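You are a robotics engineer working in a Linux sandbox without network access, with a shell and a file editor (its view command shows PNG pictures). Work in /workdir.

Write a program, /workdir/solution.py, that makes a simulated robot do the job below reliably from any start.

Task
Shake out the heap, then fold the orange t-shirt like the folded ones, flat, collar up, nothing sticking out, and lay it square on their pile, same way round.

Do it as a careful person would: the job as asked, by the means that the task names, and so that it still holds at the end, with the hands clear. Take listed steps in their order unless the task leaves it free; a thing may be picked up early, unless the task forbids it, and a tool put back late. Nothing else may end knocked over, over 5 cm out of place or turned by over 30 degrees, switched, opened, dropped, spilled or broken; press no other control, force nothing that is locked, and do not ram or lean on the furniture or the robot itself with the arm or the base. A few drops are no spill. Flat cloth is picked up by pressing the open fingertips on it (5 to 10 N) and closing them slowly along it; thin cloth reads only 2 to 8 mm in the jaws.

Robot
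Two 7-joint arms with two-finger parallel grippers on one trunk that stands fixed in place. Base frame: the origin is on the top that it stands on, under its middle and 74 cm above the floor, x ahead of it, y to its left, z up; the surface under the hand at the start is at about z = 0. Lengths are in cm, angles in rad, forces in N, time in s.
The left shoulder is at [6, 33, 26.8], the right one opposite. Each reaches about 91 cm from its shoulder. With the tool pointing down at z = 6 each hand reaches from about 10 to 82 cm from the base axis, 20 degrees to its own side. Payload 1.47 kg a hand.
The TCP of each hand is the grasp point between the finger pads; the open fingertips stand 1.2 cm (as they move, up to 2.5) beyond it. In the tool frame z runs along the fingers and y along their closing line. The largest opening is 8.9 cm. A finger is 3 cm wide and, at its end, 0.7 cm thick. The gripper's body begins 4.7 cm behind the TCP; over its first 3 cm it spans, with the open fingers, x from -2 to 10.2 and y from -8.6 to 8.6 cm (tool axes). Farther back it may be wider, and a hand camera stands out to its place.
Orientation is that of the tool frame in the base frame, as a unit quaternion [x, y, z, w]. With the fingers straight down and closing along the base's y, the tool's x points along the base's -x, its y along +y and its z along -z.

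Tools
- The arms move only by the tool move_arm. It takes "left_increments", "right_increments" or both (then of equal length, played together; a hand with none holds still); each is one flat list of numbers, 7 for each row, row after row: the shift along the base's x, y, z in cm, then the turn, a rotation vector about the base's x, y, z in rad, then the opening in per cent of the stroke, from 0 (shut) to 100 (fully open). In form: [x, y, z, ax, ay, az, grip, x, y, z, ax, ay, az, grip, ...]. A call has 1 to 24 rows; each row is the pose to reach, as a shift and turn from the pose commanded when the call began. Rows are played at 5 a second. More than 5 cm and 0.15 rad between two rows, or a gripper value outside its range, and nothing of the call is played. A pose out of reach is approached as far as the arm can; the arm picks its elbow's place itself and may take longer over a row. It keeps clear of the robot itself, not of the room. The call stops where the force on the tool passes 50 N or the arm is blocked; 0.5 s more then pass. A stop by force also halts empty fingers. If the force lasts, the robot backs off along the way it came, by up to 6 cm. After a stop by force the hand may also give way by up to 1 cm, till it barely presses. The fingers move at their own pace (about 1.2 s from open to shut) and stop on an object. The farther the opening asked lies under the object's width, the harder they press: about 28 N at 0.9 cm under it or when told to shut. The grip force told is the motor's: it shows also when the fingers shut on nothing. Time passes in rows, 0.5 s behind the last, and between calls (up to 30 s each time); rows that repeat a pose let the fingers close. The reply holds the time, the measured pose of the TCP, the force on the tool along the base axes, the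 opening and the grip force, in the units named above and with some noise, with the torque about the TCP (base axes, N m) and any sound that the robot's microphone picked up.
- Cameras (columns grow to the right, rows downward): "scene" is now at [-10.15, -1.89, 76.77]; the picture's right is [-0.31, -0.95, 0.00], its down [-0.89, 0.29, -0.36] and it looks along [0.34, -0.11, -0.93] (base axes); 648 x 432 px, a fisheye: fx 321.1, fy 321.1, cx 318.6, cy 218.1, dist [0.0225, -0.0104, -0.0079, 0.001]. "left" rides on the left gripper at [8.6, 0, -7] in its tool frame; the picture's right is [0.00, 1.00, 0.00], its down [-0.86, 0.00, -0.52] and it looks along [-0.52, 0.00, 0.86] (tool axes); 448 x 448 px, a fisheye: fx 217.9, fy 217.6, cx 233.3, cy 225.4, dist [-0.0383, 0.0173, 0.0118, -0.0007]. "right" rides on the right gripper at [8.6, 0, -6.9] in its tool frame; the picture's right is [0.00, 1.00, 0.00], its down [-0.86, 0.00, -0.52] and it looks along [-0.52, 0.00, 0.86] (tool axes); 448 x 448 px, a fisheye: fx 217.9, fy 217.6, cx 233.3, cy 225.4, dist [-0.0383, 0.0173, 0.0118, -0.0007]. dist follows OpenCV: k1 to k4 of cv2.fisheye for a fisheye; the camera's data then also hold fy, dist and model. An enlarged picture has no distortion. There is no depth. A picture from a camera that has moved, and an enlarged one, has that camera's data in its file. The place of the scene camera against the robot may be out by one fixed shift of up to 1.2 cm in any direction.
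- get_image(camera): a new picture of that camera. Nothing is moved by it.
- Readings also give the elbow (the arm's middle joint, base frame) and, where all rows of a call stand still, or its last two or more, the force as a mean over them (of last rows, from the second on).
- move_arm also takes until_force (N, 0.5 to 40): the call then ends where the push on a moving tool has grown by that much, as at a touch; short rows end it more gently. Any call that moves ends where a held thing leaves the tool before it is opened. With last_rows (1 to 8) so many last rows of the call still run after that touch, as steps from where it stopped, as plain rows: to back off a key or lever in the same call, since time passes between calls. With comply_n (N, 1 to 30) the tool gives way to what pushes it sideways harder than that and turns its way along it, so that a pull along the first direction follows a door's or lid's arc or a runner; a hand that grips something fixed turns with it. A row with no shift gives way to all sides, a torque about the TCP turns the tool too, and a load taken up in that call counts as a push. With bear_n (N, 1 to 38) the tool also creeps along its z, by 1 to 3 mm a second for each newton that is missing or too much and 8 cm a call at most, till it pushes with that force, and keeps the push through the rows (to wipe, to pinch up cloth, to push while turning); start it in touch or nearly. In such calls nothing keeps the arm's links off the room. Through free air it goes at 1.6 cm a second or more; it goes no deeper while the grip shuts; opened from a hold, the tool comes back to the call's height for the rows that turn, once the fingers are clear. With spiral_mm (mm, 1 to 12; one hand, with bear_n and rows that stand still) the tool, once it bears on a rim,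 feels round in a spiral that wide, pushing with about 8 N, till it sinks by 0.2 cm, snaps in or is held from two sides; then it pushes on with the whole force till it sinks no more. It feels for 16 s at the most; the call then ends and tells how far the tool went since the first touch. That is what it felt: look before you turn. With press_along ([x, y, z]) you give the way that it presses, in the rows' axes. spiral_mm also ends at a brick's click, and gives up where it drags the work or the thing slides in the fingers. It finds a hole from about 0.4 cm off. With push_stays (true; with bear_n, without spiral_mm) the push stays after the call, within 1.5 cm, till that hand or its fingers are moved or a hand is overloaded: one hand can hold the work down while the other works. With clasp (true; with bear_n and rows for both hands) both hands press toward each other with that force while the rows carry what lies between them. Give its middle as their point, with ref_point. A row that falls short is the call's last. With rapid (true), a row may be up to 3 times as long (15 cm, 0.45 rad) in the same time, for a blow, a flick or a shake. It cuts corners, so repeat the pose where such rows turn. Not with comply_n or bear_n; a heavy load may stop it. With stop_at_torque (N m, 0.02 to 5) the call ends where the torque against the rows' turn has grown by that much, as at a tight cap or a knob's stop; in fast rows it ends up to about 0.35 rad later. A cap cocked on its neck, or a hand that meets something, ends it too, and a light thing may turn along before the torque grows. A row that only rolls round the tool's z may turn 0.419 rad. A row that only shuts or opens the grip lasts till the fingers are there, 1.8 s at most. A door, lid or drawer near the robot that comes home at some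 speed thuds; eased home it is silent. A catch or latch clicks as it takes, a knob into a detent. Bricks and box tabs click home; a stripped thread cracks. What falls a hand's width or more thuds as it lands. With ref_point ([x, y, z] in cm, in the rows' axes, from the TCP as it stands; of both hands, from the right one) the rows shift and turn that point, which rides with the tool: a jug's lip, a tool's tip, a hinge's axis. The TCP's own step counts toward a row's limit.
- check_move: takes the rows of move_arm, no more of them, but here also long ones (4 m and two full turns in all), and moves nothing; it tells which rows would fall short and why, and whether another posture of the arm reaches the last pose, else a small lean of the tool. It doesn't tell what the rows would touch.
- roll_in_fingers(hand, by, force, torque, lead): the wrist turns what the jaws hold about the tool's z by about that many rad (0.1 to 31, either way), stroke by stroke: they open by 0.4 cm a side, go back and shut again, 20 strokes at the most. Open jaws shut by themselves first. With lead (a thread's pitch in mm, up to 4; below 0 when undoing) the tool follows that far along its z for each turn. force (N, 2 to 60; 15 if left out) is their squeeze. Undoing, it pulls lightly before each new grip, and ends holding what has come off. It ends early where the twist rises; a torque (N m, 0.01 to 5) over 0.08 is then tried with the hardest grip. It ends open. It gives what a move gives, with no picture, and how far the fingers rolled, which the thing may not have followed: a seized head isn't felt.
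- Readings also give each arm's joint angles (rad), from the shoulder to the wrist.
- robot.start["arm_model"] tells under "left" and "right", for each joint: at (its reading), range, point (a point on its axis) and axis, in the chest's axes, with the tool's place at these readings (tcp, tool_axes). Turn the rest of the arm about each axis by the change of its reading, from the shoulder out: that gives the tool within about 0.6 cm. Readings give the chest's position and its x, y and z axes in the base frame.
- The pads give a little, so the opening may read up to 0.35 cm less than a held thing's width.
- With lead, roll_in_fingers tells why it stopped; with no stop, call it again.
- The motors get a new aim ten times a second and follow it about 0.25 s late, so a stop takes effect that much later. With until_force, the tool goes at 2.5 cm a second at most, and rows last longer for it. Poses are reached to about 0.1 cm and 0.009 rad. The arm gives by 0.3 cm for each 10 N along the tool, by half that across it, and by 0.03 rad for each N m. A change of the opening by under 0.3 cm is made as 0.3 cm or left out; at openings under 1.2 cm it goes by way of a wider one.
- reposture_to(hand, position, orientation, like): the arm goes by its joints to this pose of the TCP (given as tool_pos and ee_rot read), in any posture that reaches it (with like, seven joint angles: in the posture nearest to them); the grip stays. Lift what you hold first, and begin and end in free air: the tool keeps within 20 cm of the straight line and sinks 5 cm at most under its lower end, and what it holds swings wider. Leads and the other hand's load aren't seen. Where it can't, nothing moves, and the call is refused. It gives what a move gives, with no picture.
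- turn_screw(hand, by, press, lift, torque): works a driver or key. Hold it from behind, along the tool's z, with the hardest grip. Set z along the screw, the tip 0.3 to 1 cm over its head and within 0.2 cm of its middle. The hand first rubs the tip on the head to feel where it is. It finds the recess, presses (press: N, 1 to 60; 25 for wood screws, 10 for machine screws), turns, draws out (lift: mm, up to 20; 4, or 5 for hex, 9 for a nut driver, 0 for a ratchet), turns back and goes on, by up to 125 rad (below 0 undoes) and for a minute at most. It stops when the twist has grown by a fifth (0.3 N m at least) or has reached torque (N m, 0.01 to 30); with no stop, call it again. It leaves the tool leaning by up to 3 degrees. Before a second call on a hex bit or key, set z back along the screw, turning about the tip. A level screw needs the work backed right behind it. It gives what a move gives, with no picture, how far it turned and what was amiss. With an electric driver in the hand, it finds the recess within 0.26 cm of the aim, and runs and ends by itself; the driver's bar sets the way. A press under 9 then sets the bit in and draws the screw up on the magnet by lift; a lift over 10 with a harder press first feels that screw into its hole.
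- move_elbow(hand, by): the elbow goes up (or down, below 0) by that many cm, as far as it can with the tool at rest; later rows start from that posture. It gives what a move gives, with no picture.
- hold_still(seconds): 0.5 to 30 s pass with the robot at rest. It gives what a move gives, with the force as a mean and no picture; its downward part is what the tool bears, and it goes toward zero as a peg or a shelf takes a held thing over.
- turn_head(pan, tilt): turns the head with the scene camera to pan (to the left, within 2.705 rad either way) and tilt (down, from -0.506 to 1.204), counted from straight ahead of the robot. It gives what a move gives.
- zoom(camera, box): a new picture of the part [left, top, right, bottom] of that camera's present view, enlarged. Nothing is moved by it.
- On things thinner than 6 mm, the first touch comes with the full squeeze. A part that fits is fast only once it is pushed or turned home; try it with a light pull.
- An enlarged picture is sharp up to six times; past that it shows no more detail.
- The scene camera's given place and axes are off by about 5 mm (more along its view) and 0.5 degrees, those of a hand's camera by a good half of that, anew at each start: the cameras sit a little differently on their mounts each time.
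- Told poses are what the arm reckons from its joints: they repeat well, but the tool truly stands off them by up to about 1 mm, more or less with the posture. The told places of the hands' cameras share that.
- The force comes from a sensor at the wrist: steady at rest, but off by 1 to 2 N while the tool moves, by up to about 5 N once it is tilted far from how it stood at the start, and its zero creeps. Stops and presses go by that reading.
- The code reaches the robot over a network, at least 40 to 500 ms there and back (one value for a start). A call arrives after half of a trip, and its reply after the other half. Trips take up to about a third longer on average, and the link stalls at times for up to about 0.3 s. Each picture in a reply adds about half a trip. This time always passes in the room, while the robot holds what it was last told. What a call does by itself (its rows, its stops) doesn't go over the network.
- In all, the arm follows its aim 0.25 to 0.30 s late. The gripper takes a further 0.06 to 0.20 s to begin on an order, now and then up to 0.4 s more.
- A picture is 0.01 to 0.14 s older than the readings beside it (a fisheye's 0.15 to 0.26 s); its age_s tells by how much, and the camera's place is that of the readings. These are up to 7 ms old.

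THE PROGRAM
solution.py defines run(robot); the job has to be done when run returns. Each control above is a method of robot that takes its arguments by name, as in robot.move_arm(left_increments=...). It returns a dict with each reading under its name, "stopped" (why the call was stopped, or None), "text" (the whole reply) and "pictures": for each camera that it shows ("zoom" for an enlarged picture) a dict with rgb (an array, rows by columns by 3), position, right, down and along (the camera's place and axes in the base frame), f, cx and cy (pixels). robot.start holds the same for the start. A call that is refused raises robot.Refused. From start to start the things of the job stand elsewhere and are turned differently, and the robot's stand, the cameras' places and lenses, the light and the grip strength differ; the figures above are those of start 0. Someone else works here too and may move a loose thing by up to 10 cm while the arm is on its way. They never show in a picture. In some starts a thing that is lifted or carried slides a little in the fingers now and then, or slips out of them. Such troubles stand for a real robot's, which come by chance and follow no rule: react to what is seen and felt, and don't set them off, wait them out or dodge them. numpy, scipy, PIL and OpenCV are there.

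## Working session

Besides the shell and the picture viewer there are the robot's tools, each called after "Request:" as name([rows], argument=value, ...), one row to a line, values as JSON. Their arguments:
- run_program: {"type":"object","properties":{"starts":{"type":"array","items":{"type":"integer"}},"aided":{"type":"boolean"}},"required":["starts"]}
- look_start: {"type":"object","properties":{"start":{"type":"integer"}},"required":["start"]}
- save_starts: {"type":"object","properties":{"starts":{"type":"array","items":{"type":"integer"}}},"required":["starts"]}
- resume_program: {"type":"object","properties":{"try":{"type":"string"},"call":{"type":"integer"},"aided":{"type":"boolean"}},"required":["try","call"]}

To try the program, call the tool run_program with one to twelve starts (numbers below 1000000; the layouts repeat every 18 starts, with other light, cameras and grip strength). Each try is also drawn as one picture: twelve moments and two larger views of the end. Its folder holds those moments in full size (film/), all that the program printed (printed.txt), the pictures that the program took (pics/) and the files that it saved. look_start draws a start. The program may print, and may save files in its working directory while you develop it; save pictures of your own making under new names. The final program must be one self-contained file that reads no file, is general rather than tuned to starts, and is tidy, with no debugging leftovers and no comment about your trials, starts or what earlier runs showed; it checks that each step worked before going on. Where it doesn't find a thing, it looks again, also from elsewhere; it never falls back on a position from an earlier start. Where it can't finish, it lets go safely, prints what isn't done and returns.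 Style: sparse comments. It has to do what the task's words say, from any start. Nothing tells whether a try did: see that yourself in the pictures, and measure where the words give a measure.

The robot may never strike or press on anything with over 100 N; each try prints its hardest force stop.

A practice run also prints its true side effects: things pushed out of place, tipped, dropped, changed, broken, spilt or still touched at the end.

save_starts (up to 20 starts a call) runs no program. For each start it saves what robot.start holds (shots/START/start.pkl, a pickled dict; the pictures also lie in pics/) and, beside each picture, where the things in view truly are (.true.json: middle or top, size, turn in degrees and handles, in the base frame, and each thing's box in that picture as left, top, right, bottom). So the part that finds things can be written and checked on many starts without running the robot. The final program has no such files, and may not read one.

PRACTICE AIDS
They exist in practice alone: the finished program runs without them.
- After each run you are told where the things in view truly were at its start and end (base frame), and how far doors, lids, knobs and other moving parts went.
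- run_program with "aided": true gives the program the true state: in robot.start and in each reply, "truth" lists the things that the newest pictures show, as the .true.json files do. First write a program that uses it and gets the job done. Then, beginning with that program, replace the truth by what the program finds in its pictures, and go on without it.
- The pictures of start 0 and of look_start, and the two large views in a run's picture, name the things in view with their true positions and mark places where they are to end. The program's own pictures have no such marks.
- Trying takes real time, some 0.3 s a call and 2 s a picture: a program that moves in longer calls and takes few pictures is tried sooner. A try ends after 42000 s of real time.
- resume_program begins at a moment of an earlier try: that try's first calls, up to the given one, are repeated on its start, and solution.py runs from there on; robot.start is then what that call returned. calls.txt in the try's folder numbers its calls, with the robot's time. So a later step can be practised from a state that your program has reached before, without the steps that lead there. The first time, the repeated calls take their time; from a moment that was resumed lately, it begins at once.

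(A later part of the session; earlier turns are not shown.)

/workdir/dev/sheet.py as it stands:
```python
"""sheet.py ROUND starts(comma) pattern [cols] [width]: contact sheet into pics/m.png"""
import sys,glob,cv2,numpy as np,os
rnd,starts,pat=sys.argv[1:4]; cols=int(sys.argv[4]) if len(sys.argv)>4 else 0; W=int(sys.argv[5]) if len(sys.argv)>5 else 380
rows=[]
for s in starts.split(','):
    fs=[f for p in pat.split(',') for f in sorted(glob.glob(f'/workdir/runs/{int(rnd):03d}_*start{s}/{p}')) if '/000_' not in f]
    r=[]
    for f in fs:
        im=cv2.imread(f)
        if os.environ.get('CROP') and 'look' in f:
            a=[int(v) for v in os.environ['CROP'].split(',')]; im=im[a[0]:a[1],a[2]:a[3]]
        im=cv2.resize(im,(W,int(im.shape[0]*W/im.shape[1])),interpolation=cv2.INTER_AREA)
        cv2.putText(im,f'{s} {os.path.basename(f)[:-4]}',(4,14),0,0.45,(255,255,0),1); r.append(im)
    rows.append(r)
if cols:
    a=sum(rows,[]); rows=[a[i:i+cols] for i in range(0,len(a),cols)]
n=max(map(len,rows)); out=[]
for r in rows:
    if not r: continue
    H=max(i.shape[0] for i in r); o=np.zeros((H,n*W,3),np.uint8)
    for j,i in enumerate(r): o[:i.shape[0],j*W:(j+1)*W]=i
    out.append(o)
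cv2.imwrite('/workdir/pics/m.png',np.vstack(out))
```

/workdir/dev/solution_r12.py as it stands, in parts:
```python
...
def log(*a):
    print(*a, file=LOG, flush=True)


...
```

View /workdir/pics/m.png

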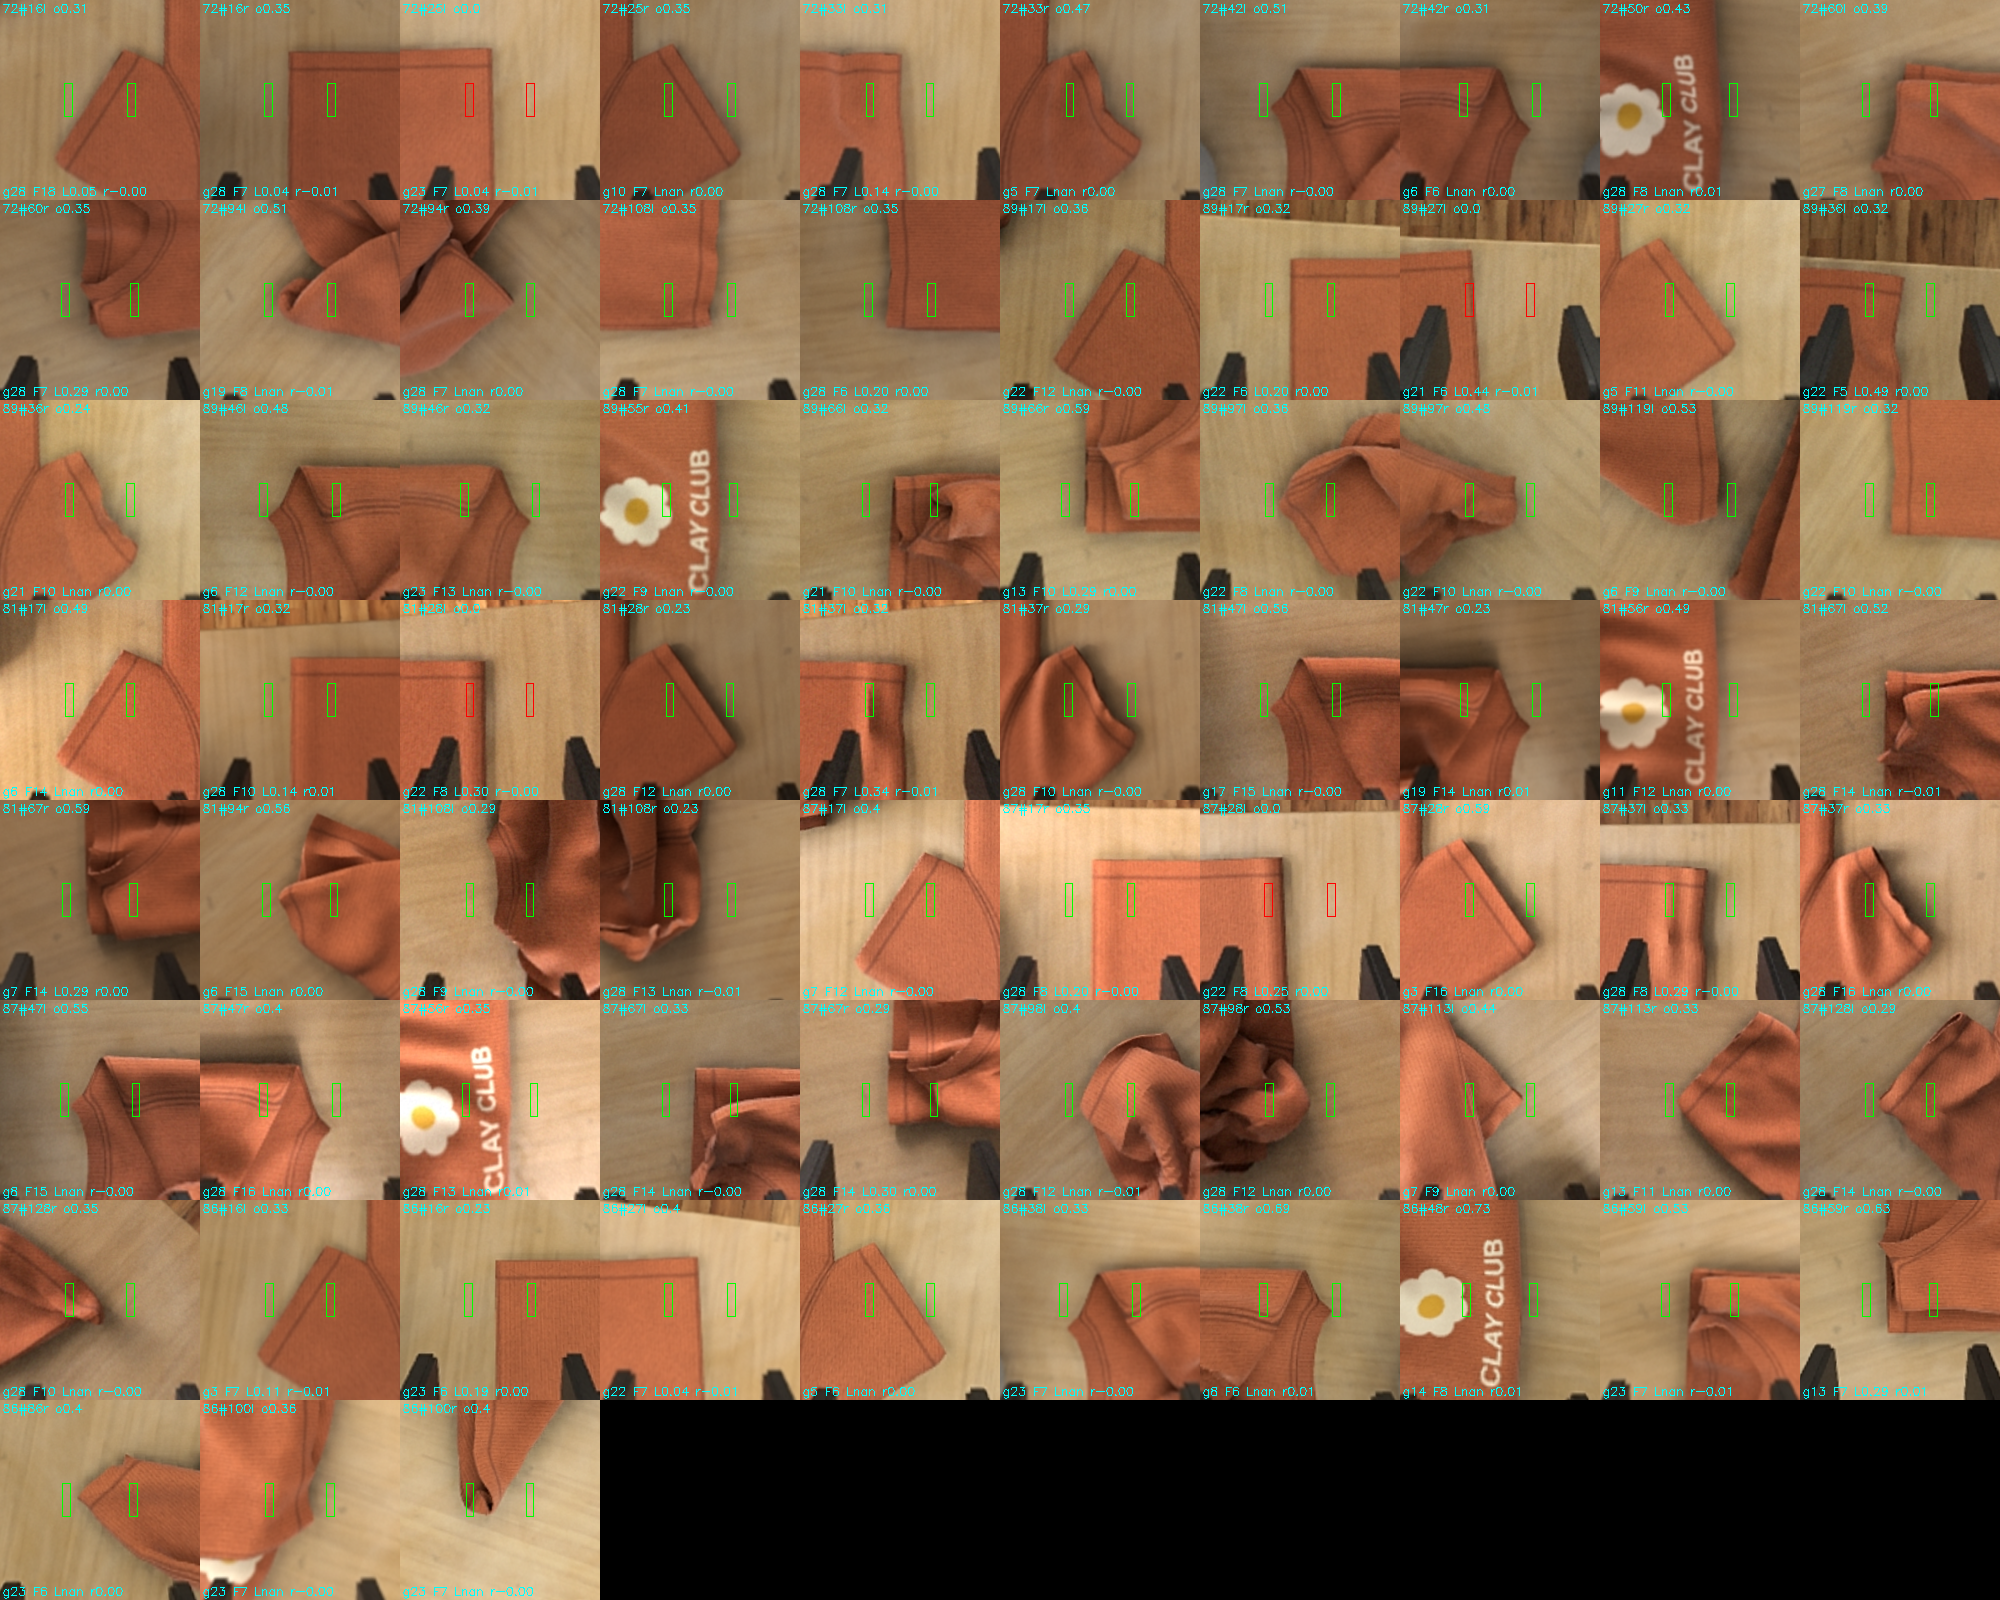

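```bash
cd /workdir; python - <<'EOF'
import cv2,glob,re,numpy as np
rows=[]
for s in (72,89,86,81,87):
    d=f'runs/012_start{s}'
    L=[l for l in open(d+'/log.txt') if l[0]=='#']
    allp=sorted(f for h in ('left','right') for f in glob.glob(d+f'/pics/*_{h}.png') if '/000_' not in f); k=0; got=[]
    for i,l in enumerate(L):
        if ':get_image' in l and 'survey' not in l:
            f=allp[k];k+=1
            if 'from_above' in L[i-1] and i>30: got.append(f)
    print(s,got)
    rows.append(cv2.resize(cv2.imread(got[0])[30:290,100:360],(400,400),interpolation=cv2.INTER_CUBIC))
cv2.imwrite('pics/m.png',np.hstack(rows))
EOF
grep -B14 -m1 '^hanging' runs/012_start87/log.txt | cut -c1-200;  grep '^look' runs/012_start87/log.txt | cut -c1-300; grep '^look' runs/012_start89/log.txt | cut -c1-300
```

```text
72 ['runs/012_start72/pics/086_left.png', 'runs/012_start72/pics/097_left.png']
89 ['runs/012_start89/pics/095_left.png', 'runs/012_start89/pics/099_left.png', 'runs/012_start89/pics/135_left.png', 'runs/012_start89/pics/137_left.png']
86 ['runs/012_start86/pics/086_left.png']
81 ['runs/012_start81/pics/096_left.png']
87 ['runs/012_start87/pics/096_left.png', 'runs/012_start87/pics/100_left.png']
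#75 hand_picture:get_image t=139.9 (+0.0, real 2/4651) 
#76 park:move_arm t=142.0 (+2.1, real 9/4660) | l [29.1, 46.0, 30.5] F[0, 0, 0] o4.49 g0 j3=-0.2 | r [29.0, -46.0, 30.5] F[0, 0, 0] o4.44 g0 j3=-0.0 
#77 zoom:zoom t=142.0 (+0.0, real 3/4663) 
look 7 False {'top_z': 10.5, 'own_corners': [[35.4, 31.5, 5.7], [35.4, 41.5, 5.3], [48.3, 40.6, 4.6], [52.0, 41.7, 5.7]], 'lies_open': 0.27, 'neck': [44.0, 40.8, 6.8]}
#78 from_above:move_arm t=144.7 (+2.7, real 11/4675) | l [41.6, 37.9, 31.5] F[0, 0, 0] o4.49 g0 j3=-0.0 | r [29.0, -46.0, 30.5] F[0, 0, 0] o4.44 g0 j3=-0.0 
#79 hand_picture:get_image t=144.7 (+0.0, real 2/4677) 
#80 park:move_arm t=146.0 (+1.3, real 5/4681) | l [29.0, 46.0, 30.5] F[0, 0, 0] o4.49 g0 j3=-0.2 | r [29.0, -46.0, 30.5] F[0, 0, 0] o4.44 g0 j3=-0.0 
#81 pinch:move_arm t=148.0 (+2.0, real 9/4690) | l [46.4, 38.6, 19.5] F[0, 0, 0] o5.37 g0 j3=0.3 | r [29.0, -46.0, 30.5] F[0, 0, 0] o4.44 g0 j3=-0.0 
#82 pinch:move_arm t=149.5 (+1.5, real 39/4729) | l [46.4, 38.6, 7.6] F[0, 0, 1] o5.37 g0 j3=0.3 | r [29.0, -46.0, 30.5] F[0, 0, 0] o4.44 g0 j3=-0.0 
#83 pinch:move_arm t=152.6 (+3.1, real 226/4956) | l [46.5, 38.7, 7.1] F[0, 0, 5] o5.43 g1 j3=0.3 | r [29.0, -46.0, 30.5] F[0, 0, 0] o4.44 g0 j3=-0.0 
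#84 pinch:move_arm t=154.6 (+2.0, real 147/5103) | l [46.8, 38.7, 7.4] F[2, 0, 11] o0.55 g8 j3=0.3 | r [29.0, -46.0, 30.5] F[0, 0, 0] o4.44 g0 j3=-0.0 
#85 move:move_arm t=159.1 (+4.5, real 222/5324) | l [36.0, 11.1, 62.8] F[0, 0, -1] o0.35 g28 j3=0.2 | r [29.0, -46.0, 30.5] F[0, 0, 0] o4.44 g0 j3=-0.0 
#86 move:move_arm t=162.7 (+3.6, real 140/5465) | l [36.4, 11.1, 63.5] F[0, 1, 0] o0.35 g28 j3=0.2 | r [29.0, -46.0, 30.5] F[0, 0, 0] o4.44 g0 j3=-0.0 
#87 zoom:zoom t=162.7 (+0.0, real 7/5471) 
hanging 49.5 pale 0.122
look 1 1983 {'top_z': 0.7, 'own_corners': [[61.3, 15.6, 0.2], [61.5, -20.8, 0.3], [22.8, -30.2, 0.3], [22.6, 24.7, 0.3]], 'lies_open': 1.0, 'neck': [13.0, -2.8, 0.2]}
look 2 1435 {'top_z': 2.8, 'own_corners': [[61.2, 4.2, 2.8], [61.9, -16.7, 0.2], [23.9, -26.4, 0.1], [23.8, -5.1, 1.5]], 'lies_open': 0.76, 'neck': [13.8, 0.7, 0.2]}
look 3 1476 {'top_z': 2.0, 'own_corners': [[62.6, 3.7, 1.8], [61.8, -19.2, 0.2], [25.1, -27.0, 0.1], [24.9, -6.0, 1.6]], 'lies_open': 0.78, 'neck': [14.8, -0.3, 0.2]}
look 4 1050 {'top_z': 3.2, 'own_corners': [[63.8, 3.0, 1.8], [62.2, -4.6, 1.7], [25.3, -0.8, 3.1], [25.9, -3.5, 1.2]], 'lies_open': 0.56, 'neck': [15.9, 2.5, 0.2]}
look 5 524 {'top_z': 4.6, 'own_corners': [[66.6, 2.7, 1.6], [63.0, -6.3, 1.3], [56.1, -4.2, 0.5], [47.2, -0.6, 0.5]], 'lies_open': 0.29, 'neck': [63.6, 0.1, 2.7]}
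look 6 553 {'top_z': 4.1, 'own_corners': [[29.9, -7.1, 1.7], [33.8, 2.0, 1.2], [40.3, -0.5, 0.5], [49.0, -3.9, 0.5]], 'lies_open': 0.29, 'neck': [32.0, -4.7, 0.6]}
look 7 False {'top_z': 10.5, 'own_corners': [[35.4, 31.5, 5.7], [35.4, 41.5, 5.3], [48.3, 40.6, 4.6], [52.0, 41.7, 5.7]], 'lies_open': 0.27, 'neck': [44.0, 40.8, 6.8]}
look 8 466 {'top_z': 7.2, 'own_corners': [[34.6, 8.3, 0.2], [33.0, 4.5, 0.1], [44.2, -6.8, 0.1], [30.8, -11.5, 0.1]], 'lies_open': 0.25, 'neck': [40.6, -21.3, 0.2]}
look 9 1006 {'top_z': 3.0, 'own_corners': [[46.0, 23.3, 0.7], [39.7, 15.7, 0.2], [45.7, -17.2, 0.3], [27.1, -10.4, 0.8]], 'lies_open': 0.53, 'neck': [50.4, -25.3, 0.2]}
look 10 1213 {'top_z': 3.0, 'own_corners': [[36.7, 1.9, 0.2], [54.3, 23.2, 0.6], [22.2, 6.4, 1.0], [54.8, -30.7, 2.7]], 'lies_open': 0.64, 'neck': [31.7, -19.4, 0.2]}
look 11 1349 {'top_z': 2.5, 'own_corners': [[22.9, -17.7, 0.2], [23.9, 15.0, 0.8], [53.7, 23.2, 0.4], [54.5, -29.5, 1.4]], 'lies_open': 0.7, 'neck': [45.9, -3.5, 0.6]}
look 1 1990 {'top_z': 0.8, 'own_corners': [[62.6, 10.9, 0.2], [64.8, -25.5, 0.3], [26.8, -37.0, 0.3], [23.5, 17.8, 0.3]], 'lies_open': 1.0, 'neck': [15.4, -10.2, 0.2]}
look 2 1424 {'top_z': 2.7, 'own_corners': [[62.9, 2.4, 1.9], [65.1, -16.4, 0.2], [27.6, -29.0, 0.1], [25.6, -8.0, 1.6]], 'lies_open': 0.76, 'neck': [15.7, -2.7, 0.2]}
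look 3 1471 {'top_z': 1.9, 'own_corners': [[64.2, 2.5, 1.6], [64.8, -19.2, 0.2], [29.2, -29.7, 0.1], [27.1, -8.8, 1.6]], 'lies_open': 0.78, 'neck': [16.9, -3.9, 0.2]}
look 4 1048 {'top_z': 2.4, 'own_corners': [[64.9, 2.3, 1.6], [64.3, -6.0, 1.9], [28.0, 1.1, 2.2], [27.7, -7.3, 1.3]], 'lies_open': 0.56, 'neck': [17.4, -2.9, 0.2]}
look 5 541 {'top_z': 3.5, 'own_corners': [[61.1, 2.8, 1.5], [61.0, -6.2, 1.2], [52.5, -1.2, 0.7], [51.1, -6.0, 1.4]], 'lies_open': 0.29, 'neck': [61.1, -1.8, 1.0]}
look 6 558 {'top_z': 3.7, 'own_corners': [[29.0, -6.5, 1.6], [31.8, 2.5, 1.3], [38.7, -5.0, 0.5], [41.4, -0.9, 1.4]], 'lies_open': 0.29, 'neck': [32.0, -1.9, 0.6]}
look 7 False {'top_z': 9.6, 'own_corners': [[35.4, 28.1, 7.4], [35.1, 38.1, 5.7], [67.6, 25.7, -2.9], [50.7, 34.3, 6.0]], 'lies_open': 0.34, 'neck': [43.7, 23.4, 6.7]}
look 8 507 {'top_z': 6.2, 'own_corners': [[37.8, 0.1, 0.2], [40.7, 8.0, 0.2], [46.6, -5.1, 0.7], [36.0, -19.7, 1.1]], 'lies_open': 0.27, 'neck': [40.2, -28.6, 0.8]}
look 9 1112 {'top_z': 3.5, 'own_corners': [[23.9, 7.4, 0.2], [50.9, 23.8, 0.7], [31.3, -4.2, 0.2], [33.1, -25.2, 2.3]], 'lies_open': 0.58, 'neck': [49.7, -25.8, 0.1]}
look 10 1732 {'top_z': 2.3, 'own_corners': [[16.3, -18.5, 0.6], [14.9, 15.0, 0.6], [52.1, 15.6, 0.1], [51.1, -19.3, 0.1]], 'lies_open': 0.91, 'neck': [61.6, -3.4, 0.2]}
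```

View /workdir/pics/m.png

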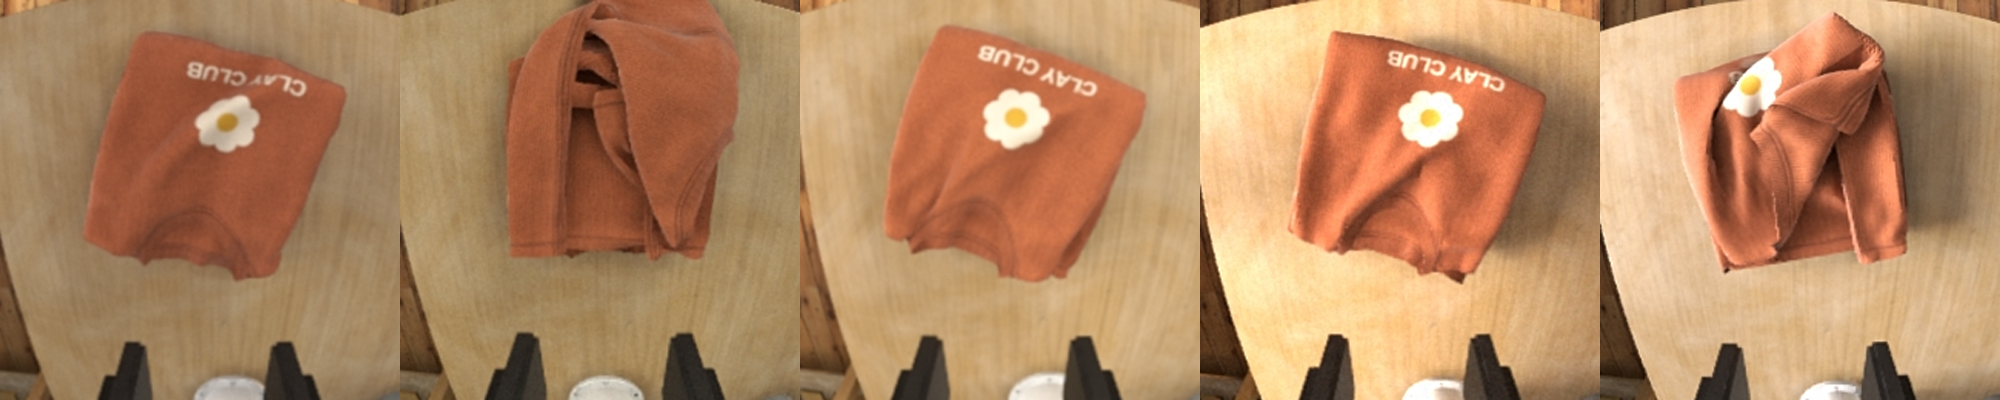

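```bash
cd /workdir; CROP=0,380,60,560 python dev/sheet.py 12 80,88 'look*.png' 6 333; grep '^look' runs/012_start80/log.txt | cut -c1-200;  grep '^look' runs/012_start88/log.txt | cut -c1-200
```

```text
look 1 1986 {'top_z': 0.7, 'own_corners': [[59.8, 10.3, 0.2], [57.0, -26.1, 0.3], [17.8, -32.4, 0.3], [21.9, 22.4, 0.3]], 'lies_open': 1.0, 'neck': [10.2, -4.3, 0.2]}
look 2 1872 {'top_z': 2.5, 'own_corners': [[8.5, 15.0, 2.4], [8.1, -17.4, 2.2], [45.7, -27.8, 0.8], [45.4, 24.9, 0.9]], 'lies_open': 0.98, 'neck': [54.7, -1.0, 0.2]}
look 3 1845 {'top_z': 2.6, 'own_corners': [[59.0, 14.7, 0.9], [59.5, -20.2, 0.6], [20.6, -29.2, 0.6], [18.9, 14.2, 2.3]], 'lies_open': 0.98, 'neck': [11.6, -3.3, 0.2]}
look 4 1781 {'top_z': 2.7, 'own_corners': [[59.4, 14.6, 0.2], [59.5, -20.3, 1.0], [25.1, -22.2, 0.1], [19.6, 12.9, 2.2]], 'lies_open': 0.93, 'neck': [12.4, -4.3, 0.2]}
look 5 1801 {'top_z': 2.3, 'own_corners': [[8.1, 14.3, 2.1], [8.3, -18.5, 1.4], [46.1, -26.9, 0.4], [44.6, 13.5, 0.1]], 'lies_open': 0.95, 'neck': [54.5, -2.0, 0.2]}
look 6 1743 {'top_z': 2.4, 'own_corners': [[9.0, 15.4, 1.4], [9.0, -19.3, 0.9], [45.6, -16.0, 0.1], [45.0, 13.2, 0.2]], 'lies_open': 0.91, 'neck': [55.7, -1.4, 0.2]}
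look 7 1309 {'top_z': 3.5, 'own_corners': [[23.1, 14.7, 0.5], [23.5, -20.5, 0.5], [49.0, -26.5, 2.4], [50.8, 23.8, 0.7]], 'lies_open': 0.69, 'neck': [42.3, -2.9, 0.2]}
look 8 1838 {'top_z': 2.9, 'own_corners': [[59.8, 14.1, 1.1], [60.0, -19.6, 1.0], [24.1, -27.4, 0.8], [21.7, 22.9, 0.5]], 'lies_open': 0.98, 'neck': [12.4, -3.5, 0.2]}
look 1 1959 {'top_z': 0.8, 'own_corners': [[59.2, 13.8, 0.2], [53.5, -22.2, 0.3], [13.9, -25.3, 0.3], [22.4, 28.9, 0.3]], 'lies_open': 1.0, 'neck': [8.6, 3.3, 0.2]}
look 2 1778 {'top_z': 1.9, 'own_corners': [[59.7, 14.3, 0.9], [60.3, -20.6, 0.2], [23.5, -19.6, 0.1], [23.7, 11.7, 0.1]], 'lies_open': 0.94, 'neck': [12.9, -3.6, 0.2]}
look 3 1258 {'top_z': 2.8, 'own_corners': [[21.8, 15.3, 0.2], [21.0, -20.2, 0.8], [44.0, -27.4, 0.1], [45.4, 22.3, 0.1]], 'lies_open': 0.66, 'neck': [35.2, -2.7, 0.6]}
look 4 1837 {'top_z': 2.2, 'own_corners': [[8.9, 15.0, 0.2], [10.2, -19.0, 0.2], [48.1, -28.0, 0.8], [44.0, 14.6, 0.1]], 'lies_open': 0.98, 'neck': [57.1, -1.8, 0.2]}
look 5 1609 {'top_z': 2.8, 'own_corners': [[60.4, 13.9, 1.7], [60.2, -20.0, 1.8], [29.6, -20.0, 0.1], [26.2, 17.8, 0.2]], 'lies_open': 0.88, 'neck': [12.7, -3.4, 0.2]}
look 6 1692 {'top_z': 2.7, 'own_corners': [[60.7, 13.7, 1.5], [60.3, -20.5, 0.9], [25.1, -22.9, 0.5], [26.3, 12.4, 0.1]], 'lies_open': 0.9, 'neck': [12.7, -3.4, 0.2]}
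look 7 1288 {'top_z': 2.9, 'own_corners': [[24.7, 18.9, 0.2], [20.1, -15.9, 0.2], [50.8, -29.0, 0.1], [47.6, 21.9, 0.6]], 'lies_open': 0.68, 'neck': [40.1, -4.6, 0.6]}
look 8 1728 {'top_z': 3.1, 'own_corners': [[9.8, 15.4, 0.2], [9.9, -20.0, 0.2], [42.8, -19.9, 0.1], [48.9, 14.6, 1.7]], 'lies_open': 0.91, 'neck': [55.8, -3.4, 0.2]}
look 9 1402 {'top_z': 3.4, 'own_corners': [[18.9, 8.4, 0.2], [26.5, -24.9, 0.2], [51.5, -30.0, 0.2], [57.1, 17.0, 1.2]], 'lies_open': 0.73, 'neck': [50.1, -3.7, 0.2]}
```

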